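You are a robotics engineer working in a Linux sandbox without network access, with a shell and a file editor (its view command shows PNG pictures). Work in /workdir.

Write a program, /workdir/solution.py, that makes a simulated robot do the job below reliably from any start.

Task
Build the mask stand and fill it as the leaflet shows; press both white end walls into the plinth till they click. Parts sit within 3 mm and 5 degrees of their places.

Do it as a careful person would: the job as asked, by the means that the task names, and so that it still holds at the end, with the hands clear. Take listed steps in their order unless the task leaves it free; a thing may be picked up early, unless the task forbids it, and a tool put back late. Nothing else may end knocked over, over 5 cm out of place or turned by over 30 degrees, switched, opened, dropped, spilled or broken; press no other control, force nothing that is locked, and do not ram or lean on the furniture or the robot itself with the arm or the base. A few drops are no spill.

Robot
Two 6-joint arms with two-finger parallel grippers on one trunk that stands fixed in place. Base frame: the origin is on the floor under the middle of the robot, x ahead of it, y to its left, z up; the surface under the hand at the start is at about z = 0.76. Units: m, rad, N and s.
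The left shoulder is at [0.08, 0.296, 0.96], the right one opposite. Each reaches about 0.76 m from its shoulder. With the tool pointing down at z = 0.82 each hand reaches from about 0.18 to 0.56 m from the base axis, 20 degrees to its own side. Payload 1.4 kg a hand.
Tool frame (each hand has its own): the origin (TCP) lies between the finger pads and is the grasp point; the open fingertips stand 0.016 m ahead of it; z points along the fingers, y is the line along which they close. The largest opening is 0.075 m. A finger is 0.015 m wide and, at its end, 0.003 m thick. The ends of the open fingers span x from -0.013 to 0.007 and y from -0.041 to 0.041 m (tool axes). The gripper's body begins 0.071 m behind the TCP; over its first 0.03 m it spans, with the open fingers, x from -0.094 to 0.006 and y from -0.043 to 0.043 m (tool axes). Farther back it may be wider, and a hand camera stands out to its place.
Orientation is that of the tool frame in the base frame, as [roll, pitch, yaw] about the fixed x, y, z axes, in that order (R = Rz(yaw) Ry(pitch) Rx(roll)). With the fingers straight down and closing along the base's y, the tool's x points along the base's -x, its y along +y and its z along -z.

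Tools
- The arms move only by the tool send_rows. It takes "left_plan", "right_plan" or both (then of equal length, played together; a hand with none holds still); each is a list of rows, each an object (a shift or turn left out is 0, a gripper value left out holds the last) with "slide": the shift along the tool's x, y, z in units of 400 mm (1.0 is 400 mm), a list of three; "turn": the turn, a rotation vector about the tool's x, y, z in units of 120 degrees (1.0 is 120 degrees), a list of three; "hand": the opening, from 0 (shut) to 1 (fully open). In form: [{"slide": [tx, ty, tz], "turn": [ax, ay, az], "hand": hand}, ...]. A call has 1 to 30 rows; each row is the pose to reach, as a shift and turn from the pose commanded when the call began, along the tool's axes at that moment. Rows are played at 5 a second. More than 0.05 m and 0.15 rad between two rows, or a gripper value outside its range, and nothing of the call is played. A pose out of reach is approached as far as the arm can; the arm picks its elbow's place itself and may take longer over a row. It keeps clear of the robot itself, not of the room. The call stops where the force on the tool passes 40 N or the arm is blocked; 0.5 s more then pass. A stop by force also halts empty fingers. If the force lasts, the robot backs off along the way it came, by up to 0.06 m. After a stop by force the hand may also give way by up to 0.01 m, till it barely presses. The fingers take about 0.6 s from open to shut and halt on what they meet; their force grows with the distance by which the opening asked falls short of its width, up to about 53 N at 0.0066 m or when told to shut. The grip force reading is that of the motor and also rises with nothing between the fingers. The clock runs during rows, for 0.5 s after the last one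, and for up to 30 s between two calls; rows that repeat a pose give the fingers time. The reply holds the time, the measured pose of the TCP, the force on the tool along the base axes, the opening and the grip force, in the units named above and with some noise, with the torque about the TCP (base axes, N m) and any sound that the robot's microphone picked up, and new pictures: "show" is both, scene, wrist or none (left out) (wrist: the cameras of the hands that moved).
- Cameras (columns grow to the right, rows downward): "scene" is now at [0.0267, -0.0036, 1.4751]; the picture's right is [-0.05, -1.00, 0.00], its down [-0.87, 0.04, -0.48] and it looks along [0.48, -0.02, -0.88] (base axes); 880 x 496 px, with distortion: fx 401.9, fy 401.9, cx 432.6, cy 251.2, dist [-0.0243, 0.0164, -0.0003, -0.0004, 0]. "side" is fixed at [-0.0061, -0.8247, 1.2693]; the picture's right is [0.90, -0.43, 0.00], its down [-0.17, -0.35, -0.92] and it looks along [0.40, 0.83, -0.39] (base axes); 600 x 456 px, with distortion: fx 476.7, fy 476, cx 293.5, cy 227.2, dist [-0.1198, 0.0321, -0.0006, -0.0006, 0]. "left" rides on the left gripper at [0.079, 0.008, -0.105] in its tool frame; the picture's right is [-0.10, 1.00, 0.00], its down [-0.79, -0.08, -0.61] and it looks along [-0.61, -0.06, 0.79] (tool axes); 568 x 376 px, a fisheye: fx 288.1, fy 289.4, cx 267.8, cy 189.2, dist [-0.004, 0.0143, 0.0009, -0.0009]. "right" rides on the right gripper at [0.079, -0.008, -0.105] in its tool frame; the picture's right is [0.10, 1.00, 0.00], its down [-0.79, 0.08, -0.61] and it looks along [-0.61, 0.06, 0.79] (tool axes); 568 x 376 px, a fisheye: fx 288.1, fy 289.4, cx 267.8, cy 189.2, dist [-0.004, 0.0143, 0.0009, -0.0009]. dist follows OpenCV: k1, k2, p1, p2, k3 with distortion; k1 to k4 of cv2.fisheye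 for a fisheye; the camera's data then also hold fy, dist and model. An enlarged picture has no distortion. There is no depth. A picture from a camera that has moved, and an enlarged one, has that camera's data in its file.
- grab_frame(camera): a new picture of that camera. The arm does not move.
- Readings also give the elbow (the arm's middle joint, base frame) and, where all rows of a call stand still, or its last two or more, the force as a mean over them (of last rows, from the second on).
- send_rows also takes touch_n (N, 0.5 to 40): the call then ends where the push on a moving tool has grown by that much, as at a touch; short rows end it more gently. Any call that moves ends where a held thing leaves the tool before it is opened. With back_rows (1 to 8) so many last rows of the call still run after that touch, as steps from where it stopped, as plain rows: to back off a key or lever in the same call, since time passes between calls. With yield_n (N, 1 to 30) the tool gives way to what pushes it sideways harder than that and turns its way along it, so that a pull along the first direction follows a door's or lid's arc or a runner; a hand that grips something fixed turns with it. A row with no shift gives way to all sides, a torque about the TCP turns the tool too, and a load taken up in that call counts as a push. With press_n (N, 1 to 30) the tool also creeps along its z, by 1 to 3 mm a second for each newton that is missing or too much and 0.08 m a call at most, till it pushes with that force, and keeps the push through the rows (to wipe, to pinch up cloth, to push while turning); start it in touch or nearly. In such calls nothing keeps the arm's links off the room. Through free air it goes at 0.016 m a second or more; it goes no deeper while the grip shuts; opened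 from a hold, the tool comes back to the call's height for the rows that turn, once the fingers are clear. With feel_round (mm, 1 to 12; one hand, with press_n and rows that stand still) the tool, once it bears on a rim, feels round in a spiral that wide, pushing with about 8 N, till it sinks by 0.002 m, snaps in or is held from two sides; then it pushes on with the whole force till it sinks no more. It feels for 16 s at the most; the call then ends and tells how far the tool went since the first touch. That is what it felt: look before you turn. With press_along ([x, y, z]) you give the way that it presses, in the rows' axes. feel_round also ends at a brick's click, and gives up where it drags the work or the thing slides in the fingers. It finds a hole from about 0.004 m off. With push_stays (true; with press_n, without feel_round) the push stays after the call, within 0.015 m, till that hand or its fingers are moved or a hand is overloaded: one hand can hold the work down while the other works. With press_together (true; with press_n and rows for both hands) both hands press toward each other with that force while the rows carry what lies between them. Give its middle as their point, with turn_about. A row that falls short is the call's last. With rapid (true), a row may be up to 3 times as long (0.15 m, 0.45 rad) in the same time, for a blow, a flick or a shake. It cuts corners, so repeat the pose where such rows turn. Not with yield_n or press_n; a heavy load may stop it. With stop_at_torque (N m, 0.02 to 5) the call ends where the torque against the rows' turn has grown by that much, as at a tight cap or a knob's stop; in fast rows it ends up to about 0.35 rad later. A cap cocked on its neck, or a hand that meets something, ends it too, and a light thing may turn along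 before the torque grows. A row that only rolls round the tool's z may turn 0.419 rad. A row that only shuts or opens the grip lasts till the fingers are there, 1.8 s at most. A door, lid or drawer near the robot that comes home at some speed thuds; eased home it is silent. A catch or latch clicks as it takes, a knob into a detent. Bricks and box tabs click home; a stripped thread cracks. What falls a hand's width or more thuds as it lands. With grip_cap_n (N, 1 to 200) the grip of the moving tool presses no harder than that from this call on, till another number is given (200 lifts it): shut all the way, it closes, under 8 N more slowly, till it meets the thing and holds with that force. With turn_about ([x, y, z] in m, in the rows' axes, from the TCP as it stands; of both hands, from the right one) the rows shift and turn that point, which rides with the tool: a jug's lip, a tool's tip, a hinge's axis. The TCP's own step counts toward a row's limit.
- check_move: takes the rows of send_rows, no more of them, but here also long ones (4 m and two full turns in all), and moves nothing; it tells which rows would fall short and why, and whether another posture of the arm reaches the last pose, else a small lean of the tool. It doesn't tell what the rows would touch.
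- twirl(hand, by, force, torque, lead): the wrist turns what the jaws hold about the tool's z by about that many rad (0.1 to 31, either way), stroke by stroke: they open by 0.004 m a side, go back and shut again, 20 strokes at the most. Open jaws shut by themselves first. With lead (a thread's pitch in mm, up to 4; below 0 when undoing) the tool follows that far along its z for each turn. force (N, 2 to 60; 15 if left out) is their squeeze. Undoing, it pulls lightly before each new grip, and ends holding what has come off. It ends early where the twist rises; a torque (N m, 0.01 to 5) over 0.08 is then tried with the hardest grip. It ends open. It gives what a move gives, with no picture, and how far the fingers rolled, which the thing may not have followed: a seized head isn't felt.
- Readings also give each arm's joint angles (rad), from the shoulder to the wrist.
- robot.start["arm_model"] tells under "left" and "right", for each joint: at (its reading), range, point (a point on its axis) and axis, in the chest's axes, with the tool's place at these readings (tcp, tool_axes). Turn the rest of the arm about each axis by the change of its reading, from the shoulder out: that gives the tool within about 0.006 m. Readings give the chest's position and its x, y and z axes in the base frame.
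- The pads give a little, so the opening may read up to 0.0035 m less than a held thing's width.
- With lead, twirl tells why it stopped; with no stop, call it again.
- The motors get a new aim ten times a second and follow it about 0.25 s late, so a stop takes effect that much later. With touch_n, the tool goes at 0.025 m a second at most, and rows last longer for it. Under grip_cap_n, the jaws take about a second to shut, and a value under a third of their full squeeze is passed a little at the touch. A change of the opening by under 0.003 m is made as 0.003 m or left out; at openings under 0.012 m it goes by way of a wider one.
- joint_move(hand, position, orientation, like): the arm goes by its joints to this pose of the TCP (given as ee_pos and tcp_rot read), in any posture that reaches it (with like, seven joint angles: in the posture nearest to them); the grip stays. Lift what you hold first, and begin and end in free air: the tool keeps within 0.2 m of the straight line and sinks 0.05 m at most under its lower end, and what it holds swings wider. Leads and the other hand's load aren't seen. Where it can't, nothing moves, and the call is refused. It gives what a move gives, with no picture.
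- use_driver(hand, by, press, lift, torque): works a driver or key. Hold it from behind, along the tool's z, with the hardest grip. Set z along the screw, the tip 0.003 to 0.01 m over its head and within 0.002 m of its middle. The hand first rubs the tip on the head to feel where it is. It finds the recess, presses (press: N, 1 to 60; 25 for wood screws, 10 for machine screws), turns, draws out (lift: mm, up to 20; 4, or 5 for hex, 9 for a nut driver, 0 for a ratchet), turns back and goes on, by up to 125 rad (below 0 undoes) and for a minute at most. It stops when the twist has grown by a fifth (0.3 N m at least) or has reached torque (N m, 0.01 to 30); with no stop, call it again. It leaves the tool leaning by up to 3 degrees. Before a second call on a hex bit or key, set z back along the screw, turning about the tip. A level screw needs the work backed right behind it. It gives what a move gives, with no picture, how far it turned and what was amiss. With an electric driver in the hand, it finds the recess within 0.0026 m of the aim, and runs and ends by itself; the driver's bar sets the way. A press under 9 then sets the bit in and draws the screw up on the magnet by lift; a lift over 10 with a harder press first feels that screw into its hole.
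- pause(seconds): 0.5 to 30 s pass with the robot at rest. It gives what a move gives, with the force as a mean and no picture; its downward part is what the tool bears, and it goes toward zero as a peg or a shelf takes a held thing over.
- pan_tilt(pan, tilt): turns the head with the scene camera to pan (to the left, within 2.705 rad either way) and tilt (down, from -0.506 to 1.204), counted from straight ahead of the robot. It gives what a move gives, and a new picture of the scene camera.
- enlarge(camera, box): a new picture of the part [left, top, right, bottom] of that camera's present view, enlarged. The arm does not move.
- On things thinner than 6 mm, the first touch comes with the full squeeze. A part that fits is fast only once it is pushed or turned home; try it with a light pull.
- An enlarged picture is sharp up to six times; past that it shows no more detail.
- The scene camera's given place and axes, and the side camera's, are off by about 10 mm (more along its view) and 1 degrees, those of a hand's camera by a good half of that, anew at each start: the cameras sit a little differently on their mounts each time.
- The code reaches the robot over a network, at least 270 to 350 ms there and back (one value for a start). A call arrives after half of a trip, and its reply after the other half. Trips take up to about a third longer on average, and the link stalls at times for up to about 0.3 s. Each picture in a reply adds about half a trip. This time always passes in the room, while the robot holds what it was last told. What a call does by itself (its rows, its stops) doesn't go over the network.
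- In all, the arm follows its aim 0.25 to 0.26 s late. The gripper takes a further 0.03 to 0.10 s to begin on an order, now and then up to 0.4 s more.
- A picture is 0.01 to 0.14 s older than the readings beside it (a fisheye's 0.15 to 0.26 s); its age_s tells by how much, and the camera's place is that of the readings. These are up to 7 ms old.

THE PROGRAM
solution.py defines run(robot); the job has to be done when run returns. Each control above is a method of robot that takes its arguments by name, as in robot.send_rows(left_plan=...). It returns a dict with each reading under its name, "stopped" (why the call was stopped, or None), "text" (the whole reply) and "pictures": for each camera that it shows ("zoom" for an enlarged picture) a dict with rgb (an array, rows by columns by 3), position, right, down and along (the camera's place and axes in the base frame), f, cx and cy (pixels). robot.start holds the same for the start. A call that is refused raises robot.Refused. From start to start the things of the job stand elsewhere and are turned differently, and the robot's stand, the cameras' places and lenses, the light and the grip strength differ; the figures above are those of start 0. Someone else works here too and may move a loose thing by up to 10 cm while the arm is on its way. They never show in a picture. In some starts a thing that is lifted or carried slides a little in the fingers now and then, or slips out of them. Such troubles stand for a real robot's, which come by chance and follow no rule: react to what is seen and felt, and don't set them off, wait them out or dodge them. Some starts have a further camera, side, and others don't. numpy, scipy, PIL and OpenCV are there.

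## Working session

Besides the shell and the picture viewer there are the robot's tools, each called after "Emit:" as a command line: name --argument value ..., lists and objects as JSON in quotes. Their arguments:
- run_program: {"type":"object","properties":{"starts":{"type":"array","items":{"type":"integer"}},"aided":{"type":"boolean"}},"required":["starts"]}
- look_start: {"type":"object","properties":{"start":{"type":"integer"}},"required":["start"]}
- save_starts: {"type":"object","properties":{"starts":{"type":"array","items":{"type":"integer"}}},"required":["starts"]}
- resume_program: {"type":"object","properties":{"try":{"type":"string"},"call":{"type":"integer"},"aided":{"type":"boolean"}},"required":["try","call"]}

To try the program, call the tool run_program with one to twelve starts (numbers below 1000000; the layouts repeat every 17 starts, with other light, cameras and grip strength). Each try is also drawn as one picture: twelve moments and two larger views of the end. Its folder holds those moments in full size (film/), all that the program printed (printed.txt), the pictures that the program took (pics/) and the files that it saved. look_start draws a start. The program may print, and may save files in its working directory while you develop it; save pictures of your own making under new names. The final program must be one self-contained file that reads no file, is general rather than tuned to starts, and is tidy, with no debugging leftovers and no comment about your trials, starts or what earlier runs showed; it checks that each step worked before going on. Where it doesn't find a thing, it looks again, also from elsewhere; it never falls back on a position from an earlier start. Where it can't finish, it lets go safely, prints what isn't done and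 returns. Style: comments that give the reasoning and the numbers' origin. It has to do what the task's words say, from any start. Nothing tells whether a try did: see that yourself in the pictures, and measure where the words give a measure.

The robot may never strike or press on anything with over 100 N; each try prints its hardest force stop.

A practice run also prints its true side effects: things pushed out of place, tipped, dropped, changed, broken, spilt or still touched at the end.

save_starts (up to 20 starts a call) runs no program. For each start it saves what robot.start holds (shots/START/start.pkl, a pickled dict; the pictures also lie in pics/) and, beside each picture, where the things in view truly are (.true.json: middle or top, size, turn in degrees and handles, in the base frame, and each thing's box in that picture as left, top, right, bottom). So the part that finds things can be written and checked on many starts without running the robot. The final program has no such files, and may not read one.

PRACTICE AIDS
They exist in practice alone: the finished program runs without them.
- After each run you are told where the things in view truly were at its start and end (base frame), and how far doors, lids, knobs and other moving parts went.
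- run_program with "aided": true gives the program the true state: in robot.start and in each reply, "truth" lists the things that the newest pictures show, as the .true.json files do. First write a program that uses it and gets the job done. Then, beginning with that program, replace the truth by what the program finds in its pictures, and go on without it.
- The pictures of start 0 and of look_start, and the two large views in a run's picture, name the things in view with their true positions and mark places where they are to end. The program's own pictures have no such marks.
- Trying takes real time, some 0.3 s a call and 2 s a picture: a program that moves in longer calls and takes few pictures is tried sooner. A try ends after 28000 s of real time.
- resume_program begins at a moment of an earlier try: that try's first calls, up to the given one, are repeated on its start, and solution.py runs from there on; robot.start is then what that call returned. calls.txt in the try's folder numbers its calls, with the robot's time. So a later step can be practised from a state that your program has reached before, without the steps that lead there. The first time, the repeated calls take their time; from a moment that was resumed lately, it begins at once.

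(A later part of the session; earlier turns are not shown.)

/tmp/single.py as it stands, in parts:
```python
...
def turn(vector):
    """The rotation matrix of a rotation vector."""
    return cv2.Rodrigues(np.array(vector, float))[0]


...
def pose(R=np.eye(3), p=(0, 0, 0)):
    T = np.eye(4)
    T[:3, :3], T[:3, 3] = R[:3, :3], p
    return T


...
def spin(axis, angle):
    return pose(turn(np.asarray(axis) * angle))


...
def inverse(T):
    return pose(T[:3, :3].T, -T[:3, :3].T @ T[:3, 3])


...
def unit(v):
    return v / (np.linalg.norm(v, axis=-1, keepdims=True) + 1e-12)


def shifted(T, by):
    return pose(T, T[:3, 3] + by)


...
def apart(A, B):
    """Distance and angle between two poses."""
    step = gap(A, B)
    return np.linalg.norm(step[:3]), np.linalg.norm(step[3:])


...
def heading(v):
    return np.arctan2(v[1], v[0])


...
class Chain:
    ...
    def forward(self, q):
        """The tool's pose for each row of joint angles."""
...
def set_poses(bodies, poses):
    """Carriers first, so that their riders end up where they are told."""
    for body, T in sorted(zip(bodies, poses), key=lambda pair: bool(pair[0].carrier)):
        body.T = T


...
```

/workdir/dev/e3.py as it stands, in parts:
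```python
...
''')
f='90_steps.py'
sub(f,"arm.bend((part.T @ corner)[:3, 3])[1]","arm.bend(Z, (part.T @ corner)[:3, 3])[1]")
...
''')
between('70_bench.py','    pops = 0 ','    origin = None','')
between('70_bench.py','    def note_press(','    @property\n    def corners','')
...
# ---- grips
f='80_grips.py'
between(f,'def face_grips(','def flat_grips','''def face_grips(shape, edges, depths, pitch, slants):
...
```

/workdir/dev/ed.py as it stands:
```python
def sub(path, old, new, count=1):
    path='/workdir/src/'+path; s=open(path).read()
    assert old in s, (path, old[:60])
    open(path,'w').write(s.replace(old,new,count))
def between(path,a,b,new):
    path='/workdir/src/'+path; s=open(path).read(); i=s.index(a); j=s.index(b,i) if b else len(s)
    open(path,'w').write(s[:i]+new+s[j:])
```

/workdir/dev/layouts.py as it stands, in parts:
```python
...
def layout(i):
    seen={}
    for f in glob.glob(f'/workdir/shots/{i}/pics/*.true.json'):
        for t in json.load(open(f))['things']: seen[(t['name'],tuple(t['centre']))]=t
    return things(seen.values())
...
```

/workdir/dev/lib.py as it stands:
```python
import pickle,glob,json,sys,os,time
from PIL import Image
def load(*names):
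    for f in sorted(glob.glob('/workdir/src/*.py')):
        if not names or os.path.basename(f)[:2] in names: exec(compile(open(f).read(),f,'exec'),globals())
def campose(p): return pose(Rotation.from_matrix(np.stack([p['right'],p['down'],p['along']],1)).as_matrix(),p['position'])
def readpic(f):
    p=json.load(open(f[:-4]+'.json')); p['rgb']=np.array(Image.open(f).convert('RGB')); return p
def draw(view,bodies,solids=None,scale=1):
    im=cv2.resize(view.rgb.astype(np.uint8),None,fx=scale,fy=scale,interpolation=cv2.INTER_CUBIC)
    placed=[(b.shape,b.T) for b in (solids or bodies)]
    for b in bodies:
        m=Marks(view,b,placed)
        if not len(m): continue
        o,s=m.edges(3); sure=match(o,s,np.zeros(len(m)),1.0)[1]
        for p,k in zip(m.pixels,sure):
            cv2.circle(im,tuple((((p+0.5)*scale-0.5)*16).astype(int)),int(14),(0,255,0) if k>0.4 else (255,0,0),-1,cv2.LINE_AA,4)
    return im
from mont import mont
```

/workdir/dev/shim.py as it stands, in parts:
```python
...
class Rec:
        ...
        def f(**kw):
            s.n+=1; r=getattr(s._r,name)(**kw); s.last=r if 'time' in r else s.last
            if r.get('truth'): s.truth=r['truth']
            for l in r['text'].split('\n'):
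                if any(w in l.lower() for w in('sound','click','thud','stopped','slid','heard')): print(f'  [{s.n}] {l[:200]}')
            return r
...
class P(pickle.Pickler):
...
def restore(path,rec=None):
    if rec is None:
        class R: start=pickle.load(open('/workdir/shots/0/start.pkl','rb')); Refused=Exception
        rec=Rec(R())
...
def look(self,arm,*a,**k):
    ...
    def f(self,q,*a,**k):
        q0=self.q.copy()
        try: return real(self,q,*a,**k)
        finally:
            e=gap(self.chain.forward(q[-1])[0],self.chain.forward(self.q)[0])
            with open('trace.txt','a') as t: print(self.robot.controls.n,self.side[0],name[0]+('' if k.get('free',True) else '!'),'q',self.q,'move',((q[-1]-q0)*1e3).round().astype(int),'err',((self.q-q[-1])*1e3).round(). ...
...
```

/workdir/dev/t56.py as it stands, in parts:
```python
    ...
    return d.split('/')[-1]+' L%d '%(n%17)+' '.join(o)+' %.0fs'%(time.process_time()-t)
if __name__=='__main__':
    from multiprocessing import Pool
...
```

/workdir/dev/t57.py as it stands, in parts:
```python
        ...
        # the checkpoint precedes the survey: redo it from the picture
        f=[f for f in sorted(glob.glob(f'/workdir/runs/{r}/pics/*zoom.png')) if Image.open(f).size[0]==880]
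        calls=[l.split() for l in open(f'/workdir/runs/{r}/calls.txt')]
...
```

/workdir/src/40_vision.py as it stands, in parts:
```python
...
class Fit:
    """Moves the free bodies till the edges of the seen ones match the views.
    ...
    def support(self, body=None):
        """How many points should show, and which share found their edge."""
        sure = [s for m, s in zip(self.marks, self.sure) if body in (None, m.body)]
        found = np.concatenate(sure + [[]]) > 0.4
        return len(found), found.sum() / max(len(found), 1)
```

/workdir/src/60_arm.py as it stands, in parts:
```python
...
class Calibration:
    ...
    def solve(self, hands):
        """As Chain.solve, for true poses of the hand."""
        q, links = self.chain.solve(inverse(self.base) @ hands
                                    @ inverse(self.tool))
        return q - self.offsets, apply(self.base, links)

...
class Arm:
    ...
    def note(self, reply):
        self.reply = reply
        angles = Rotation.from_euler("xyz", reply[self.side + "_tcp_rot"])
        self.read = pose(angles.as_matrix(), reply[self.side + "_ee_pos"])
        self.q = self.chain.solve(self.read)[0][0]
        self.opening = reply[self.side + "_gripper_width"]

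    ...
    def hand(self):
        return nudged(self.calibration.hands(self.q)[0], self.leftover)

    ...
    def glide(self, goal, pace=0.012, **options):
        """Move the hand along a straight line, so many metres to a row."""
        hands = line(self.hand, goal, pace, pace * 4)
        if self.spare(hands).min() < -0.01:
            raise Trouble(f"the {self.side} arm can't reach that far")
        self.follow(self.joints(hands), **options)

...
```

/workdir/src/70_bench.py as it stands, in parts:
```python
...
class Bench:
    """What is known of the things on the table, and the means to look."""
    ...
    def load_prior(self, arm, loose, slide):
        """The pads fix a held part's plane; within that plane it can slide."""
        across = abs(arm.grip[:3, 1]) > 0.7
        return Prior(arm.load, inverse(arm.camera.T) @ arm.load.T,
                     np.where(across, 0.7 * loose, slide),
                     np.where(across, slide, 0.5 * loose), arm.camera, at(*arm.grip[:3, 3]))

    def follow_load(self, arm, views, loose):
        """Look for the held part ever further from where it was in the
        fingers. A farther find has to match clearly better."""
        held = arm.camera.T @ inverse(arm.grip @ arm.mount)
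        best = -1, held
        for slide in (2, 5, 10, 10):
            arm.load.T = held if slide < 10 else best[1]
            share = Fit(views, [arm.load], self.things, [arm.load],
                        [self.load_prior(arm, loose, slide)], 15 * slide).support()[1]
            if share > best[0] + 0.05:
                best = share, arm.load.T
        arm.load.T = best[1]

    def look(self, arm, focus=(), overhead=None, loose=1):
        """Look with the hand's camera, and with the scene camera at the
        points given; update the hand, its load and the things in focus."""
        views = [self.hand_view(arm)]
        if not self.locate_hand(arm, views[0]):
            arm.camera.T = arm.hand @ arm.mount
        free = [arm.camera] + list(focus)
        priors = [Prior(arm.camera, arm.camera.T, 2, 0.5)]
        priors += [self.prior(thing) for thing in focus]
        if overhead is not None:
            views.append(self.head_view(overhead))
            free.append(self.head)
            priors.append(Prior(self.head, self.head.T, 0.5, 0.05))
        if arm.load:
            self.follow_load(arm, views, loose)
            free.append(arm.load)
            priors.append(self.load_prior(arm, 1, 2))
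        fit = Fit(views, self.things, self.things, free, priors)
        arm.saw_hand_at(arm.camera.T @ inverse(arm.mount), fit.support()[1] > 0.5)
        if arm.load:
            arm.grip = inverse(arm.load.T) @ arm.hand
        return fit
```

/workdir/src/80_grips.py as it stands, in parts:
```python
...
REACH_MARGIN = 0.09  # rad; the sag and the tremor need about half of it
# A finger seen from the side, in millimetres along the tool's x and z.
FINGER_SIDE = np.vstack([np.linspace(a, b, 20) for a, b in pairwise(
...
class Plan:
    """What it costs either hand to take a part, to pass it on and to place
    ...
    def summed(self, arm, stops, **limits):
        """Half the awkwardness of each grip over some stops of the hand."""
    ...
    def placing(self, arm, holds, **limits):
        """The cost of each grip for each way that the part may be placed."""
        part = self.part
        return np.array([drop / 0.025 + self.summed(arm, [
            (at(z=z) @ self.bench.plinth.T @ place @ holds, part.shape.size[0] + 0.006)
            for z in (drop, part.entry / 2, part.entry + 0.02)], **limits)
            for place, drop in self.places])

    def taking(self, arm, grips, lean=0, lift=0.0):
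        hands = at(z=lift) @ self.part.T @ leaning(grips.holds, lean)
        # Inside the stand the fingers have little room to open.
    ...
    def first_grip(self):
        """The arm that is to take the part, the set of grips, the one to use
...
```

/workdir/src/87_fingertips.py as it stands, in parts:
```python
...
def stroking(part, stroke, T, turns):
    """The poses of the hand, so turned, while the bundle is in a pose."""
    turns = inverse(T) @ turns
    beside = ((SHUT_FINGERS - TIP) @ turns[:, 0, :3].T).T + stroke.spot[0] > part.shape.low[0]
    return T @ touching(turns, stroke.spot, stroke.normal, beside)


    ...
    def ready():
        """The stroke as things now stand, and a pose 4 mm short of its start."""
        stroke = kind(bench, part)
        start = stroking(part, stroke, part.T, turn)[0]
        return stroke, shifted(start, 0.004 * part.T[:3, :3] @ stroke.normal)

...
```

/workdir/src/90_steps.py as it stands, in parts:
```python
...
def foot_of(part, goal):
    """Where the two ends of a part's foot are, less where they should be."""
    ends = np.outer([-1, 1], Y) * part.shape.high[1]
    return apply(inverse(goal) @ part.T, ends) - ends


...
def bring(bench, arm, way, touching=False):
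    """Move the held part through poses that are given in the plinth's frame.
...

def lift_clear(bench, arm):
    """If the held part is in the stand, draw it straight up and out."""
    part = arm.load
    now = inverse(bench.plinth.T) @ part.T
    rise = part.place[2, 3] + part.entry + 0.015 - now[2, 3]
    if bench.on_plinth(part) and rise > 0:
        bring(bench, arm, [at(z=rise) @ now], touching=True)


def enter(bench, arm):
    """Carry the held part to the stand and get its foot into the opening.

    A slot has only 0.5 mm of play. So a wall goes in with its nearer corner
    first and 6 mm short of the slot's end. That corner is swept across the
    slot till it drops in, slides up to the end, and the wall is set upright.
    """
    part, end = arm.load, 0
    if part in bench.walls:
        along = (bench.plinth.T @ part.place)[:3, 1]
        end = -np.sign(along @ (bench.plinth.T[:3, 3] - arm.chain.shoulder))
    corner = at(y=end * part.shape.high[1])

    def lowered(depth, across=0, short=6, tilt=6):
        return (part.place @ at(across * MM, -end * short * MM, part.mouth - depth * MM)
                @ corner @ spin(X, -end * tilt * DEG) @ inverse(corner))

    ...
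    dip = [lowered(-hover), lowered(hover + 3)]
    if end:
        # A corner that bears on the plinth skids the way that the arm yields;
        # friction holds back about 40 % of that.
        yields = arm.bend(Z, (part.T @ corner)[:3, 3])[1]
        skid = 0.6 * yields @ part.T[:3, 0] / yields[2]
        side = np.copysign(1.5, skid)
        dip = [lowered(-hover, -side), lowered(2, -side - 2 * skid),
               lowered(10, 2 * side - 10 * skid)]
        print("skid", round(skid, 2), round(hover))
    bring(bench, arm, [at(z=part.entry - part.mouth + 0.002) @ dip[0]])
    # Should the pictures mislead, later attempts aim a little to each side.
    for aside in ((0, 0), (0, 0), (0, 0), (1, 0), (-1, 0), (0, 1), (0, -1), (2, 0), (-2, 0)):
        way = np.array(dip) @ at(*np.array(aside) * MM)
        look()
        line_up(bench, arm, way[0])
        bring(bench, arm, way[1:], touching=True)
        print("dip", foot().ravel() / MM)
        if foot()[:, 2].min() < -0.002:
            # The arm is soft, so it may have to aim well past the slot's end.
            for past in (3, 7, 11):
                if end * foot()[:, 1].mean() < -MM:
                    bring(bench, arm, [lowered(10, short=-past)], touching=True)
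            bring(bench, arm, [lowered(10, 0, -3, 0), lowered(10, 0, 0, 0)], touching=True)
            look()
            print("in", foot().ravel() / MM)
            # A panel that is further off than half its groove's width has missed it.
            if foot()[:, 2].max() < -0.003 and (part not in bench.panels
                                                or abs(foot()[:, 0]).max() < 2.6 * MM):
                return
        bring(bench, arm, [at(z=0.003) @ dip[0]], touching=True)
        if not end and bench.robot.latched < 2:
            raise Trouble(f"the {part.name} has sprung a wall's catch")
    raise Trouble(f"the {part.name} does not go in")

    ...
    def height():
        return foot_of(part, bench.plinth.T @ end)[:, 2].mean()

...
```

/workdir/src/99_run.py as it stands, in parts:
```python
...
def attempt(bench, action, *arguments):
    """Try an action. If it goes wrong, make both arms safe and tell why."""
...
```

```bash
cd /workdir/dev; python3 - <<'E'
from ed import *
between('87_fingertips.py','''    stroke, start = ready()
''','''    hands = np.vstack([stroking(part, stroke, T, turn)''','''    for allowed in (1.5, 2, 3):
        arm.glide(ready()[1], 0.005)
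        # A bundle that leans on the leaflet sinks if the fingers nudge that.
        if part.T[2, 2] > np.sin(5 * DEG):
            bench.look(arm, [part], part.corners)
        stroke, start = ready()
        print("start", gap(start, arm.hand)[:3] / MM, part.T[:3, 2])
        if apart(arm.hand, start)[0] < allowed * MM:
            break
''')
E
cat shim.py | grep -n "def look" ; grep -E "look [lr]" ../runs/053_start142/log.txt | grep -n "grip" | sed -n 1,60p | cut -c1-210
```

```text
50:def look(self,arm,*a,**k):
5:  [32] look r d[0.3 -0.1 -0.0 | -0.0 0.1 0.0] all:1777/0.90 leftwal:421/0.93  grip[0.2 -0.8 -0.2 | 0.6 0.5 0.0] sd[0.1 0.1 0.1 | 0.0 0.1 0.1] 0.8s
6:  [36] look r d[-0.1 0.7 -3.6 | 0.1 0.6 0.1] all:1438/0.87 plinth:214/0.98 leftwal:312/0.77  grip[-0.5 1.2 -1.0 | 0.9 -0.9 0.1] sd[0.2 0.1 0.2 | 0.0 0.1 0.1] 0.9s
7:  [39] look r d[-0.7 0.2 0.1 | -0.0 -0.0 0.1] all:1310/0.87 plinth:204/0.99 leftwal:290/0.82  grip[-0.3 -0.3 -0.2 | 1.1 0.2 -0.3] sd[0.2 0.1 0.2 | 0.0 0.1 0.1] 0.9s
8:  [48] look r d[0.0 1.0 -0.3 | -0.1 -0.2 -0.2] all:1380/0.88 plinth:183/1.00 leftwal:355/0.81  grip[0.7 -1.5 3.3 | -0.2 -0.1 0.7] sd[0.2 0.1 0.2 | 0.0 0.1 0.1] 1.0s
9:  [53] look r d[0.9 -0.5 -0.1 | 0.1 0.0 -0.1] all:1392/0.88 plinth:171/1.00 leftwal:396/0.84  grip[0.3 -0.1 -0.1 | -0.1 0.0 0.4] sd[0.2 0.1 0.2 | 0.0 0.1 0.1] 1.1s
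10:  [60] look r d[-1.2 -0.1 0.1 | 0.0 0.1 0.3] all:1372/0.88 plinth:182/0.98 leftwal:346/0.86  grip[-0.6 0.4 0.5 | -0.3 0.1 -0.6] sd[0.2 0.1 0.2 | 0.0 0.1 0.1] 1.1s
11:  [66] look r d[-0.0 0.5 0.2 | -0.1 -0.0 -0.0] all:1379/0.90 plinth:179/0.99 leftwal:365/0.87  grip[0.2 0.3 0.9 | -0.6 0.0 0.3] sd[0.2 0.1 0.2 | 0.0 0.1 0.1] 1.0s
12:  [75] look r d[0.2 0.2 -0.3 | -0.0 0.0 -0.1] all:1355/0.89 plinth:178/0.99 leftwal:361/0.85  grip[-0.0 -0.2 0.1 | 0.1 0.1 0.0] sd[0.2 0.1 0.2 | 0.0 0.1 0.1] 1.2s
13:  [82] look r d[-0.1 0.3 -0.1 | -0.0 -0.1 -0.0] all:1349/0.89 plinth:176/0.99 leftwal:359/0.86  grip[0.1 -0.1 -0.0 | 0.1 0.0 0.1] sd[0.2 0.1 0.2 | 0.0 0.1 0.1] 1.0s
14:  [89] look r d[-0.4 -0.3 -0.2 | 0.0 -0.0 0.0] all:1344/0.89 plinth:180/0.99 leftwal:346/0.86  grip[-0.3 0.3 0.1 | -0.1 0.0 -0.2] sd[0.2 0.1 0.2 | 0.0 0.1 0.1] 1.0s
15:  [98] look r d[0.5 -0.6 0.1 | -0.1 -0.0 -0.1] all:1340/0.89 plinth:176/1.00 leftwal:351/0.85  grip[0.0 -0.4 -0.6 | -0.0 -0.0 -0.0] sd[0.2 0.1 0.2 | 0.0 0.1 0.1] 1.0s
16:  [115] look r d[0.2 0.3 -0.1 | -0.0 0.1 0.2] all:1281/0.88 plinth:198/0.97 leftwal:273/0.78  grip[-0.2 -0.2 1.2 | -0.0 -0.4 -0.4] sd[0.3 0.1 0.2 | 0.1 0.1 0.1] 0.9s
17:  [118] look r d[0.6 -1.2 0.2 | -0.1 0.0 -0.3] all:1207/0.87 plinth:173/0.98 leftwal:290/0.80  grip[-0.3 0.6 1.1 | -1.0 0.1 -0.2] sd[0.2 0.1 0.2 | 0.0 0.1 0.1] 0.9s
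18:  [126] look r d[-1.0 1.6 -0.0 | 0.1 -0.2 0.2] all:1244/0.89 plinth:165/0.99 leftwal:350/0.85  grip[0.6 -0.9 0.5 | -1.5 -0.3 0.7] sd[0.3 0.1 0.2 | 0.0 0.1 0.1] 0.9s
19:  [135] look r d[1.3 -1.1 0.5 | 0.1 -0.0 -0.1] all:1291/0.89 plinth:153/0.99 leftwal:405/0.85  grip[-0.0 0.3 1.5 | -1.5 -0.0 0.1] sd[0.2 0.1 0.2 | 0.0 0.1 0.1] 1.0s
20:  [144] look r d[-1.1 1.0 -0.3 | -0.1 0.0 -0.0] all:1329/0.88 plinth:169/0.99 leftwal:423/0.85  grip[-0.1 -0.1 0.8 | -1.1 -0.1 -0.0] sd[0.2 0.1 0.2 | 0.0 0.1 0.1] 1.0s
21:  [152] look r d[-0.5 0.4 -0.6 | -0.0 -0.1 -0.0] all:1329/0.88 plinth:175/0.99 leftwal:407/0.86  grip[-0.0 0.2 2.2 | -1.0 -0.1 0.0] sd[0.2 0.1 0.2 | 0.0 0.1 0.1] 1.0s
22:  [161] look r d[-0.2 0.1 -0.2 | 0.1 0.1 0.1] all:1263/0.87 plinth:166/0.99 leftwal:370/0.85  grip[0.0 -0.8 0.2 | 0.4 0.2 0.0] sd[0.2 0.1 0.2 | 0.0 0.1 0.1] 1.0s
23:  [170] look r d[0.2 -0.3 -0.0 | 0.1 -0.1 0.0] all:1254/0.87 plinth:139/0.98 leftwal:362/0.83  grip[0.3 -0.3 1.1 | 0.5 0.3 0.2] sd[0.3 0.1 0.2 | 0.0 0.1 0.1] 1.0s
24:  [179] look r d[0.1 0.2 -0.1 | -0.1 0.1 0.1] all:1193/0.87 plinth:140/0.99 leftwal:309/0.77  grip[0.3 -0.4 -0.5 | 0.5 0.5 0.0] sd[0.3 0.1 0.2 | 0.0 0.1 0.1] 1.0s
25:  [188] look r d[-0.5 -0.6 0.5 | -0.0 0.1 0.0] all:1224/0.85 plinth:122/0.98 leftwal:364/0.74  grip[0.5 0.2 0.7 | -0.0 -0.0 0.5] sd[0.2 0.1 0.2 | 0.0 0.1 0.1] 1.0s
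26:  [206] look r d[1.6 -0.6 -2.3 | -0.3 0.1 0.1] all:1736/0.84 leftwal:575/0.79  grip[-0.1 0.9 1.7 | -0.3 0.1 -0.1] sd[0.2 0.2 0.3 | 0.1 0.1 0.1] 1.3s
29:  [220] look l d[-1.9 1.2 -1.1 | -0.3 0.4 0.7] all:1171/0.91 leftwal:555/0.90  grip[-0.2 0.4 1.0 | 0.2 0.3 0.6] sd[0.4 0.2 0.5 | 0.1 0.0 0.1] 1.1s
30:  [223] look l d[-2.3 3.2 1.6 | 0.6 -0.3 0.4] all:1542/0.94 leftwal:708/0.94  grip[0.0 0.6 2.7 | 0.3 0.0 -0.6] sd[0.2 0.1 0.3 | 0.1 0.0 0.1] 1.0s
33:  [238] look r d[-0.4 0.9 -0.6 | -0.1 -0.2 0.1] all:1562/0.90 leftwal:486/0.94  grip[-1.8 -0.8 -0.8 | 0.1 -0.3 -1.5] sd[0.2 0.1 0.3 | 0.1 0.0 0.1] 1.2s
34:  [242] look r d[0.8 -0.2 0.2 | -0.1 0.0 0.0] all:1196/0.92 plinth:225/0.99 leftwal:180/0.99  grip[1.4 -0.5 0.0 | 0.3 0.1 1.8] sd[0.2 0.2 0.2 | 0.1 0.1 0.2] 1.0s
35:  [245] look r d[0.1 -0.6 -0.1 | -0.1 -0.0 -0.1] all:1142/0.92 plinth:221/1.00 leftwal:182/0.96  grip[-0.0 -0.1 -0.1 | 0.0 0.0 -0.1] sd[0.2 0.2 0.2 | 0.1 0.1 0.2] 0.8s
36:  [254] look r d[0.3 -0.0 0.4 | 0.1 0.1 0.1] all:941/0.92 plinth:192/0.99 leftwal:170/1.00  grip[0.4 0.4 0.1 | 0.4 0.1 0.3] sd[0.4 0.2 0.2 | 0.1 0.2 0.2] 0.7s
39:  [272] look r d[0.0 -0.5 -0.3 | 0.1 -0.1 0.1] all:1480/0.90 rightwa:505/0.92  grip[0.0 2.9 26.2 | 0.3 0.3 0.1] sd[0.1 0.1 0.2 | 0.1 0.1 0.0] 1.1s
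42:  [292] look r d[-0.2 0.2 -0.0 | 0.1 -0.0 0.1] all:1487/0.90 rightwa:610/0.92  grip[-0.3 1.8 24.9 | 0.8 -0.7 0.3] sd[0.1 0.1 0.2 | 0.0 0.1 0.0] 1.2s
45:  [312] look r d[-0.1 -0.7 -0.3 | -0.0 0.1 -0.1] all:1372/0.89 rightwa:511/0.92  grip[0.1 -0.4 -0.1 | 0.1 -0.3 0.3] sd[0.1 0.1 0.2 | 0.0 0.1 0.0] 1.1s
46:  [316] look r d[-1.5 0.2 1.2 | -0.2 -0.1 -0.1] all:1831/0.92 plinth:406/0.94 rightwa:382/0.94  grip[-0.2 0.8 0.1 | -0.5 0.1 -0.0] sd[0.1 0.1 0.2 | 0.0 0.1 0.1] 1.1s
47:  [319] look r d[0.6 -0.5 -1.2 | 0.2 -0.1 -0.1] all:1800/0.89 plinth:417/0.91 rightwa:351/0.90  grip[0.1 -0.3 -0.2 | 0.0 -0.0 -0.0] sd[0.2 0.1 0.2 | 0.0 0.1 0.1] 1.1s
48:  [329] look r d[0.7 -1.0 -1.1 | 0.1 -0.2 0.0] all:1787/0.91 plinth:430/0.95 rightwa:322/0.93  grip[0.1 0.3 0.2 | -0.2 0.1 0.2] sd[0.2 0.1 0.2 | 0.0 0.1 0.1] 1.1s
53:  [373] look l d[-0.2 -0.1 -0.6 | -0.2 0.2 -0.1] all:1678/0.83 bluepan:408/0.88  grip[0.2 -0.8 -2.9 | -0.6 0.3 -0.0] sd[0.1 0.1 0.1 | 0.1 0.0 0.0] 1.1s
54:  [377] look l d[1.2 1.8 0.9 | 0.6 -0.2 0.1] all:2157/0.91 plinth:316/0.95 bluepan:326/0.94  grip[-0.1 -0.0 7.5 | -0.1 -0.3 0.2] sd[0.1 0.2 0.2 | 0.1 0.0 0.1] 1.1s
55:  [380] look l d[-0.7 -1.1 -0.3 | 0.1 0.1 -0.1] all:2156/0.91 plinth:317/0.96 bluepan:324/0.95  grip[-0.0 -0.1 -0.0 | -0.1 -0.0 0.0] sd[0.1 0.1 0.2 | 0.1 0.0 0.1] 1.1s
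56:  [389] look l d[-0.7 -1.0 0.4 | 0.2 -0.1 0.0] all:2118/0.90 plinth:331/0.96 bluepan:316/0.91  grip[-0.0 -0.6 -0.2 | 0.1 -0.0 0.0] sd[0.1 0.2 0.2 | 0.1 0.0 0.1] 1.0s
57:  [392] look l d[0.3 0.6 0.1 | -0.1 0.1 0.0] all:2119/0.90 plinth:333/0.97 bluepan:243/0.91  grip[0.2 0.4 0.1 | 0.0 0.2 0.0] sd[0.1 0.2 0.1 | 0.1 0.1 0.1] 0.8s
58:  [395] look l d[0.4 0.9 0.8 | -0.1 0.0 0.1] all:1974/0.91 plinth:310/0.98 bluepan:186/0.91  grip[0.2 0.4 0.1 | 0.1 0.3 0.1] sd[0.1 0.3 0.2 | 0.1 0.1 0.1] 1.0s
59:  [398] look l d[0.3 0.3 -0.7 | -0.1 -0.1 -0.1] all:1594/0.90 plinth:271/0.97 bluepan:138/0.93  grip[-0.1 0.0 -0.4 | 0.5 -0.1 0.3] sd[0.6 2.1 0.9 | 0.7 0.1 0.4] 0.8s
60:  [401] look l d[1.2 -0.3 -0.5 | -0.1 -0.1 0.1] all:1382/0.92 plinth:281/0.96 bluepan:123/0.96  grip[-0.2 0.0 -0.2 | 0.1 -0.2 0.1] sd[0.6 2.1 0.9 | 0.7 0.1 0.4] 0.8s
63:  [420] look l d[-0.3 -0.9 -0.4 | -0.3 0.1 0.3] all:1672/0.85 orangep:385/0.95  grip[0.2 -1.1 17.7 | -5.1 0.1 0.1] sd[0.1 0.1 0.1 | 0.1 0.1 0.0] 1.2s
66:  [442] look l d[1.0 0.5 0.5 | -0.2 0.0 0.1] all:1458/0.89 greenpa:393/0.94  grip[0.1 -2.6 3.9 | -1.4 0.1 0.1] sd[0.1 0.1 0.2 | 0.1 0.1 0.0] 1.0s
67:  [446] look l d[1.5 -1.7 -0.2 | 0.2 -0.1 0.1] all:1712/0.89 plinth:265/0.95 greenpa:418/0.93  grip[-0.1 -0.6 -0.8 | -0.1 -0.2 -0.0] sd[0.1 0.1 0.2 | 0.1 0.1 0.1] 1.2s
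68:  [449] look l d[0.1 0.4 -0.3 | 0.0 -0.0 0.1] all:1684/0.89 plinth:265/0.92 greenpa:420/0.94  grip[-0.0 -0.1 -0.1 | -0.0 -0.0 -0.0] sd[0.1 0.1 0.2 | 0.1 0.1 0.0] 1.2s
69:  [458] look l d[-1.0 -1.2 0.1 | 0.1 -0.1 -0.2] all:1590/0.88 plinth:253/0.92 greenpa:394/0.95  grip[0.1 0.0 0.1 | 0.1 0.0 0.0] sd[0.1 0.2 0.2 | 0.1 0.1 0.1] 1.1s
70:  [461] look l d[-0.4 0.3 0.7 | 0.2 -0.0 -0.1] all:1434/0.88 plinth:247/0.94 greenpa:322/0.96  grip[0.0 0.6 0.1 | 0.3 -0.0 -0.0] sd[0.1 0.2 0.2 | 0.1 0.1 0.1] 1.1s
71:  [464] look l d[0.5 0.6 0.2 | 0.2 0.1 -0.1] all:1361/0.88 plinth:247/0.91 greenpa:246/0.96  grip[0.1 -0.0 0.2 | 0.6 0.2 0.1] sd[0.2 2.0 0.2 | 0.2 0.1 0.1] 1.0s
72:  [467] look l d[2.9 0.2 1.9 | -0.8 0.2 1.8] all:927/0.91 plinth:185/0.97 greenpa:164/0.99  grip[0.3 -0.1 10.7 | -3.7 0.1 0.5] sd[0.6 2.1 1.2 | 0.8 0.1 0.4] 0.9s
73:  [470] look l d[-1.7 -0.0 -2.0 | 1.2 -0.1 -1.0] all:956/0.89 plinth:212/0.96 greenpa:156/0.96  grip[-1.0 -0.0 -3.0 | 2.4 -0.1 -0.4] sd[0.6 2.1 1.2 | 0.9 0.2 0.5] 0.8s
76:  [488] look l d[-1.0 -0.8 0.5 | -0.1 -0.6 0.2] all:1395/0.81 orangep:373/0.94  grip[0.2 -0.5 -0.3 | 0.1 0.1 0.2] sd[0.1 0.1 0.2 | 0.1 0.1 0.1] 0.9s
77:  [492] look l d[0.4 -0.7 0.1 | 0.2 -0.1 0.0] all:2360/0.91 plinth:284/0.76 orangep:331/0.94  grip[-0.1 -0.5 0.2 | 0.2 -0.1 -0.0] sd[0.1 0.1 0.2 | 0.1 0.1 0.1] 1.3s
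78:  [495] look l d[-0.2 -0.5 0.4 | -0.1 -0.1 -0.1] all:2380/0.90 plinth:261/0.91 orangep:336/0.92  grip[0.0 0.1 0.0 | -0.0 -0.0 -0.0] sd[0.1 0.1 0.2 | 0.1 0.1 0.1] 1.3s
79:  [502] look l d[-0.1 -0.4 -0.8 | 0.3 0.1 0.1] all:2300/0.85 plinth:343/0.82 orangep:311/0.94  grip[0.2 -0.6 0.1 | 0.5 0.1 0.2] sd[0.1 0.2 0.2 | 0.1 0.1 0.1] 1.4s
80:  [505] look l d[0.3 1.6 0.2 | -0.1 0.1 -0.2] all:2083/0.83 plinth:379/0.82 orangep:248/0.94  grip[0.1 2.7 1.1 | 0.1 0.2 -0.1] sd[0.2 0.3 0.2 | 0.1 0.1 0.1] 1.3s
81:  [508] look l d[1.2 -0.2 -5.6 | 0.4 0.0 0.1] all:1515/0.81 plinth:344/0.91 orangep:162/0.94  grip[-1.1 -0.1 -3.9 | -0.5 -0.1 -0.5] sd[0.4 2.0 0.5 | 0.5 0.1 0.3] 1.6s
82:  [511] look l d[-0.5 0.9 3.6 | -0.1 -0.1 0.1] all:1347/0.85 plinth:340/0.94 orangep:137/0.94  grip[0.5 0.0 2.2 | -0.1 0.0 0.0] sd[0.7 2.0 1.1 | 0.7 0.1 0.4] 0.9s
83:  [514] look l d[-0.4 -0.5 0.3 | -0.2 0.1 -0.1] all:1338/0.86 plinth:343/0.92 orangep:140/0.95  grip[0.0 0.0 0.0 | -0.6 0.0 -0.2] sd[0.6 2.0 1.1 | 0.7 0.1 0.4] 0.9s
87:  [548] look l d[0.3 1.4 0.3 | -0.3 -0.1 0.0] all:1419/0.87 yellowb:493/0.81  grip[0.3 -0.1 2.5 | -0.5 0.5 0.1] sd[0.1 0.1 0.1 | 0.1 0.1 0.0] 1.1s
```

```bash
cd /workdir; for r in 053_start151 053_start152; do echo "--- $r"; grep -E "^(skid|dip|in |stage|trouble|plan)" runs/$r/log.txt | awk '/^plan (blue|orange|green)/{exit} {print}' | cut -c1-90 | tr -s ' ' | head -44 | paste -sd' ' | fold -w 220; done; echo; for r in runs/053_* runs/045_*; do echo -n "$(basename $r): "; grep -E "^(skid|dip|in |plan)" $r/log.txt | awk '/^plan (blue|orange|green)/{exit} {printf "%s", substr($1,1,1)}'; echo; done
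```

```text
--- 053_start151
trouble the left arm was stopped: stopped in row 16 (left hand): the force on the tool pas plan left wall 3.2 skid 0.29 6 dip [ 0.46 -7.61 10.56 0.05 -8.33 -2.14] in [ 5.35 -3. -3.06 0.9 -3.09 -4.18] stage 0 10.4 [ 1.81 
-0.71 2.96 0.77 -0.83 8.09] plan right wall 1.2 skid 0.25 6 dip [ 1.42 -6.76 9.22 -0.39 -7.5 -3.53] in [ 3.1 -7. 1.2 -0.74 -7.09 -1.36] dip [ 1.56 -6.94 8.58 -0.44 -7.68 -4.1 ] in [ 3.72 -7.39 1.14 -0.78 -7.51 -1.63] dip
 [ 4.2 -8.76 13.53 3.75 -9.57 0.1 ] dip [ 4.3 -8.13 13.1 3.43 -8.93 -0.24] dip [ 1.54 -8.75 9.11 -0.44 -9.53 -3.99] in [ 3.51 -10.03 1.14 -0.72 -10.16 -1.89] dip [ 4.56 -7.63 13.26 4.32 -8.47 -0.4 ] dip [ 1.96 -7.54 8.96
 0.42 -8.27 -3.74] in [ 3.78 -7.03 1.18 -0.8 -7.14 -0.68] dip [ 7.01 -8.67 13.74 6.74 -9.48 0.35] dip [ 0.34 -8.38 9.49 -0.84 -9.16 -3.67] in [ 4.56 -6.21 1.3 -0.86 -6.36 -0.73] trouble the right wall does not go in skid
 0.34 5 dip [ 0.23 -4.86 3.31 0.15 -5.47 -8.36] in [-0.45 3.42 -9.08 -1.36 3.41 -7.67] stage 0 0.3 [-0.81 4.15 2.26 -1.66 4.13 3.79]
--- 053_start152
plan left wall 2.0 skid 0.33 7 dip [ 0.72 -7.71 8.84 -0.24 -8.46 -4.03] in [ 5.12 3.2 -3.6 -0.63 3.05 -3.24] stage 0 9.8 [-0.11 -1.17 13.87 -0.56 -1.17 13.15] stage -10 18.3 [ 3.08 -3.97 11.55 -0.99 -4.07 9.37] trouble t
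he left wall jams skid -0.34 7 dip [ 3.23 7.55 -6.3 2.3 6.83 6.29] in [ 0.34 -0.37 -2.24 -6.79 -0.6 -2.16] dip [ 2.33 6.56 -6.43 1.3 5.83 6.29] in [ 2.06 -1.12 -10.24 -3.13 -1.24 -10.61] plan right wall 0.9 skid 0.29 3 d
ip [-0.05 -4.7 2.24 0.03 -5.3 -9.4 ] in [-0.66 -0.98 -9.13 -0.32 -0.98 -9.75]

053_start138: psdipsdi
053_start139: psddipsdi
053_start140: p
053_start141: psdipsdi
053_start142: psdddddddddsdddddddddsdipppsdi
053_start144: psdipsdi
053_start145: psdipsdi
053_start147: psddididididipsdi
053_start148: psdipppppp
053_start149: psdipsdi
053_start151: psdipsdididddiddiddisdi
053_start152: psdisdidipsdi
045_start103: psdipsdi
045_start104: psdipsdi
045_start105: psdipsdi
045_start108: psdipsdi
045_start109: psdipsdi
045_start111: psdipsdi
045_start112: psdipsdi
045_start113: ppsdipsdi
045_start115: psdipsdi
045_start116: psdipsdi
045_start117: psddipsdi
045_start134: psddddipsddidi
```

```bash
cd /workdir/dev; cat ../src/30_shapes.py | sed -n 1,145p | grep -n "along\|class \|def " ; python3 - <<'E'
from ed import *
sub('40_vision.py','''        return len(found), found.sum() / max(len(found), 1)
''','''        return len(found), found.sum() / max(len(found), 1)

    def even_support(self):
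        """The share found, where the edges along a part's length count as much
        as those along its height. A slide shows in only one of the two kinds."""
        found = np.concatenate(self.sure + [[]]) > 0.4
        ways = np.vstack([abs(m.body.shape.along[m.index]) for m in self.marks] + [X])[:-1]
        return np.mean([(found[kind].sum() + 2) / (kind.sum() + 3)
                        for kind in (ways[:, 1:] < 0.5).T])
''')
between('70_bench.py','    def follow_load','    def look(','''    def follow_load(self, arm, views, loose):
        """Look for the held part where it was in the fingers, and then ever
        further down between them. A farther find has to match clearly better."""
        held = arm.camera.T @ inverse(arm.grip @ arm.mount)
        closing = arm.hand[:3, 1]
        down = unit(closing * closing[2] - Z)
        best = -1, held
        for fall, slide in ((0, 1.5), (0, 5), (8, 6), (16, 6), (24, 6), (32, 6)):
            arm.load.T = shifted(held, fall * MM * down)
            match = Fit(views, [arm.load], self.things, [arm.load],
                        [self.load_prior(arm, loose, slide)], int(20 * slide)).even_support()
            if match > best[0] + 0.05:
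                best = match, arm.load.T
            if best[0] > 0.9:
                break
        arm.load.T = best[1]

''')
sub('70_bench.py','priors.append(self.load_prior(arm, 1, 2))','priors.append(self.load_prior(arm, 1, 1))')
sub('90_steps.py','''def lift_clear(bench, arm):''','''def steer(bench, arm, way):
    """Take a wall's foot through some poses in its slot. Where it is held up,
    the soft arm yields sideways too and wedges it askew. So each miss is made
    up for as if it were sag, which adds up to 2 N a time."""
    sag = arm.sag.copy()
    try:
        for T in way:
            for _ in range(4):
                bring(bench, arm, [T])
                miss = foot_of(arm.load, bench.plinth.T @ T)
                print("steer", miss.ravel() / MM)
                if (abs(miss) < np.array([1, 1.5, 2]) * MM).all():
                    break
    finally:
        arm.sag = sag


def lift_clear(bench, arm):''')
sub('90_steps.py','first and 6 mm short','first and 4 mm short')
sub('90_steps.py','short=6, tilt=6','short=4, tilt=11')
sub('90_steps.py','lowered(10, 2 * side - 10 * skid)]','lowered(9, 2 * side - 9 * skid)]')
between('90_steps.py','''            # The arm is soft, so it may have to aim well past''','''            look()
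            print("in"''','''            if end:
                steer(bench, arm, [lowered(6, short=-1.5), lowered(8, short=-1.5, tilt=0)])
            else:
                bring(bench, arm, [lowered(10)], touching=True)
''')
E
cat >> shim.py <<'E'
_follow=Bench.follow_load
def follow_load(self,arm,views,loose):
    if DUMP:
        rec=self.robot.controls
        d=dict(side=arm.side,load=arm.load.name,grip=arm.grip,mount=arm.mount,hand=arm.hand,camera=arm.camera.T,loose=loose,truth=rec.truth,
            things={t.name:(t.T,t.carrier and t.carrier.name) for t in self.things},caller=[f.name for f in __import__('traceback').extract_stack()][-7:-3],
            views=[dict(png=cv2.imencode('.png',v.rgb.astype(np.uint8))[1],f=v.f,centre=v.centre,T=v.camera.T,b=(v.blockers.middles,v.blockers.axes,np.array(v.blockers.halves))) for v in views])
        pickle.dump(d,open('d%03d.pkl'%rec.n,'wb'))
    return _follow(self,arm,views,loose)
DUMP=True; Bench.follow_load=follow_load
E
sed -n '/^def enter/,/^def descend/p' ../src/90_steps.py; cat ev.sh | head -3; cat resume.txt
```

```text
5:def crossed_boxes(boxes, points, eye):
14:class Shape:
24:    def __init__(self, solids, cuts=(), radius=0.5, prints=()):
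45:        self.points, self.along, self.face_a, self.face_b, convex = np.split(
52:    def _merge(full, grid):
69:    def _sample_edges(self, full, grid):
98:    def outline(self, eye):
111:        across = unit(np.cross(ray, self.along))
117:    def hides(self, points, eye):
121:    def distance(self, points):
129:class Wire(Shape):
132:    def __init__(self, lines):
136:        self.points, self.along = np.split(np.array(rows), 2, 1)
139:    def outline(self, eye):
144:def block(thick, long, z0, z1, x=0.0, y=0.0):
def enter(bench, arm):
    """Carry the held part to the stand and get its foot into the opening.

    A slot has only 0.5 mm of play. So a wall goes in with its nearer corner
    first and 4 mm short of the slot's end. That corner is swept across the
    slot till it drops in, slides up to the end, and the wall is set upright.
    """
    part, end = arm.load, 0
    if part in bench.walls:
        along = (bench.plinth.T @ part.place)[:3, 1]
        end = -np.sign(along @ (bench.plinth.T[:3, 3] - arm.chain.shoulder))
    corner = at(y=end * part.shape.high[1])

    def lowered(depth, across=0, short=4, tilt=11):
        return (part.place @ at(across * MM, -end * short * MM, part.mouth - depth * MM)
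                @ corner @ spin(X, -end * tilt * DEG) @ inverse(corner))

    def foot():
        return foot_of(part, bench.plinth.T @ lowered(0, 0, 0, 0))

    def look(loose=1):
        if not look_at_stand(bench, arm, loose):
            raise Trouble(f"the {part.name} and the plinth can't both be seen")

    lift_clear(bench, arm)
    bench.travel(arm, bench.plinth.T @ at(z=part.entry + 0.02) @ part.place @ arm.grip)
    look(loose=3)
    # The straighter the elbow, the more the hand's height scatters.
    hover = np.interp(arm.q[2], (0.6, 1.5), (7, 3))
    dip = [lowered(-hover), lowered(hover + 3)]
    if end:
        # A corner that bears on the plinth skids the way that the arm yields;
        # friction holds back about 40 % of that.
        yields = arm.bend(Z, (part.T @ corner)[:3, 3])[1]
        skid = 0.6 * yields @ part.T[:3, 0] / yields[2]
        side = np.copysign(1.5, skid)
        dip = [lowered(-hover, -side), lowered(2, -side - 2 * skid),
               lowered(9, 2 * side - 9 * skid)]
        print("skid", round(skid, 2), round(hover))
    bring(bench, arm, [at(z=part.entry - part.mouth + 0.002) @ dip[0]])
    # Should the pictures mislead, later attempts aim a little to each side.
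    for aside in ((0, 0), (0, 0), (0, 0), (1, 0), (-1, 0), (0, 1), (0, -1), (2, 0), (-2, 0)):
        way = np.array(dip) @ at(*np.array(aside) * MM)
        look()
        line_up(bench, arm, way[0])
        bring(bench, arm, way[1:], touching=True)
        print("dip", foot().ravel() / MM)
        if foot()[:, 2].min() < -0.002:
            if end:
                steer(bench, arm, [lowered(6, short=-1.5), lowered(8, short=-1.5, tilt=0)])
            else:
                bring(bench, arm, [lowered(10)], touching=True)
            look()
            print("in", foot().ravel() / MM)
            # A panel that is further off than half its groove's width has missed it.
            if foot()[:, 2].max() < -0.003 and (part not in bench.panels
                                                or abs(foot()[:, 0]).max() < 2.6 * MM):
                return
        bring(bench, arm, [at(z=0.003) @ dip[0]], touching=True)
        if not end and bench.robot.latched < 2:
            raise Trouble(f"the {part.name} has sprung a wall's catch")
    raise Trouble(f"the {part.name} does not go in")


def descend(bench, arm):
#!/bin/bash
# events of a run, on one line
for r in "$@"; do echo "--- $r"; grep -v "^[0-9]\|\] look\|^cand\|checkpoint\|^touch\|^push" /workdir/runs/$r/log.txt | python3 -c "
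045_start113/cp_551.pkl
```

```bash
cd /workdir/dev; python3 - <<'E'
from ed import *
sub('80_grips.py','''        part = self.part
        return np.array([drop / 0.025 + self.summed(arm, [
            (at(z=z) @ self.bench.plinth.T @ place @ holds, part.shape.size[0] + 0.006)
            for z in (drop, part.entry / 2, part.entry + 0.02)], **limits)
            for place, drop in self.places])
''','''        part = self.part
        midway = (at(z=part.entry) @ spin(Y, -WALL_TILT) if part in self.bench.walls
                  else at(z=part.entry / 2))
        return np.array([drop / 0.025 + self.summed(arm, [
            (self.bench.plinth.T @ stop @ place @ holds, part.shape.size[0] + 0.006)
            for stop in (at(z=drop), midway, at(z=part.entry + 0.02))], **limits)
            for place, drop in self.places])
''')
sub('80_grips.py','''# A finger seen from the side''','''WALL_TILT = 11 * DEG  # a wall goes into its slot leaning towards the robot
# A finger seen from the side''')
sub('90_steps.py','''    def lowered(depth, across=0, short=4, tilt=11):
        return (part.place @ at(across * MM, -end * short * MM, part.mouth - depth * MM)
                @ corner @ spin(X, -end * tilt * DEG) @ inverse(corner))
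''','''    def lowered(depth, across=0, short=4, tilt=WALL_TILT):
        return (part.place @ at(across * MM, -end * short * MM, part.mouth - depth * MM)
                @ corner @ spin(X, -end * tilt) @ inverse(corner))
''')
sub('90_steps.py','''    part, end = arm.load, 0
    if part in bench.walls:
        along = (bench.plinth.T @ part.place)[:3, 1]
        end = -np.sign(along @ (bench.plinth.T[:3, 3] - arm.chain.shoulder))
''','''    part = arm.load
    end = -np.sign(part.place[0, 1]) * (part in bench.walls)
''')
E
cat > t58.py <<'E'
from shim import *
for i in range(17):
    L=layouts.layout(i); print(i,'%.0f'%(heading(L['plinth'][:3,0])/DEG),end='; ')
b=restore(sorted(glob.glob('/workdir/runs/053_start151/cp_*'))[2])
for w in b.walls:
    for arm in b.arms:
        along=(b.plinth.T@w.place)[:3,1]; print(-np.sign(along@(b.plinth.T[:3,3]-arm.chain.shoulder)),-np.sign(w.place[0,1]))
    t=time.time(); c=Plan(b,w).first_grip(); print(c[0].side,c[2][:3,2],c[2][:3,3],time.time()-t)
E
python3 t58.py; cat ../solution.py
```

```text
0 0; 1 0; 2 0; 3 0; 4 0; 5 0; 6 0; 7 0; 8 0; 9 0; 10 0; 11 0; 12 0; 13 0; 14 0; 15 0; 16 0; 1.0 1.0
1.0 1.0
plan left wall 3.1
right [ 0.   -0.87 -0.5 ] [0.   0.03 0.11] 0.27159595489501953
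1.0 1.0
1.0 1.0
plan right wall 1.1
right [ 0.   -0.34 -0.94] [0.   0.   0.11] 0.2928273677825928
import sys; sys.path.insert(0,'/workdir/dev')
import shim; from shim import *
def run(robot): full(robot)
```

```bash
cd /workdir/dev; cat > smoke.py <<'E'
"""Drive steps against a perfect-servo fake robot with canned pictures, to catch exceptions."""
from shim import *
import tempfile; os.chdir(tempfile.mkdtemp())
run='/workdir/runs/053_start151'
pics=sorted(glob.glob(run+'/pics/*zoom.png'))
scene=readpic([f for f in pics if Image.open(f).size[0]==880][3]); hand=readpic([f for f in pics if Image.open(f).size[0]!=880][8])
class Fake:
    Refused=ZeroDivisionError; start=pickle.load(open('/workdir/shots/0/start.pkl','rb'))
    def reply(s):
        r=dict(s.start); r['text']=''; r['stopped']=None
        for a in b.arms:
            T=a.chain.forward(a.chain.solve(s.T[a.side])[0]-s.sag[a.side])[0]
            r[a.side+'_ee_pos']=T[:3,3]; r[a.side+'_tcp_rot']=Rotation.from_matrix(T[:3,:3]).as_euler('xyz'); r[a.side+'_gripper_width']=s.w[a.side]
        return r
    def send_rows(s,**k):
        for side in('left','right'):
            if side+'_plan' in k:
                row=k[side+'_plan'][-1]; s.T[side]=s.T[side]@pose(turn(np.array(row['turn'])*120*DEG),np.array(row['slide'])*.4)
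                if 'hand' in row: s.w[side]=max(row['hand']*.075,getattr(b,side).width)
        return s.reply()
    def pause(s,**k): return s.reply()
    def joint_move(s,**k): return s.reply()
    def enlarge(s,camera,box): r=s.reply(); r['pictures']={'zoom':scene if camera=='scene' else hand}; return r
def load(cp):
    global b
    f=Fake(); b=restore(cp,Rec(f)); f.T={a.side:a.order for a in b.arms}; f.w={a.side:a.opening for a in b.arms}; f.sag={a.side:a.sag.copy() for a in b.arms}
    return b
if __name__=='__main__':
    lib.shows=lambda *a:True; lib.survey=lambda b:None; lib.identify=lambda *a:None
    real=Bench.look
    def look(s,arm,*a,**k):
        keep=[(t,t.T) for t in s.things]; g=arm.grip; left=arm.leftover; learn=arm.calibration.learn; arm.calibration.learn=lambda *a:None
        f=real(s,arm,*a,**k); set_poses(*zip(*keep)); arm.grip=g; arm.leftover=left; return f
    Bench.look=look
    b=load(run+'/cp_014.pkl')
    print(attempt(b,make_stroke,b.bundles[0]))
    b=load(run+'/cp_014.pkl')
    for p in (b.walls[0],b.panels[0]):
        print(attempt(b,install,p,0))
E
python3 smoke.py 2>&1 | grep -v "\] look" | cut -c1-140 | tail -40
```

```text
lying [  3.13 124.92  -9.97   4.4  -25.06 -11.47] [0.93 0.   0.36]
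stroker left 6.7 [ 0.71 -0.02 -0.71] [-0.02 -1.   -0.  ] slope 33
lying [  3.13 124.92  -9.97   4.4  -25.06 -11.47] [0.93 0.   0.36]
start [-0.03 -0.03 -0.  ] [ 0.93 -0.    0.36]
end [-25.16   4.77 -38.95]
None
plan left wall 3.1
drop 0
skid 0.31 6
dip [ 0.23 -2.07 12.32  0.23 -4.13 -9.05]
steer [ 0.01 -0.11 -0.08  0.01 -0.11 -0.08]
steer [-0.03 -0.07 -0.04 -0.02 -0.07 -0.04]
in [-0.03  1.43 -8.04 -0.02  1.43 -8.04]
stage 0 0.0 [-0.03 -0.09  2.96 -0.02 -0.09  2.96]
seat left wall 359 0.43 [-0.23 -0.67 -1.46 -0.27 -0.89  0.27]
None
plan blue panel 2.4
drop 0
dip [  1.26  -0.4   -9.78   1.26  -0.4  -10.17]
in [ -1.7    0.48 -13.77  -1.69   0.48 -12.98]
stage 75 0.0 [ 0.86 -0.28 73.34  0.86 -0.28 73.07]
stage 45 0.0 [-0.08  0.   40.78 -0.08  0.   40.85]
stage 13 0.0 [-0.73  0.2   7.53 -0.73  0.2   7.7 ]
stage 0 0.0 [-1.01  0.29 -5.77 -1.    0.29 -5.56]
seat blue panel 165 0.07 [ 0.4   0.05 -1.54  0.03  0.17 -0.87]
None
```

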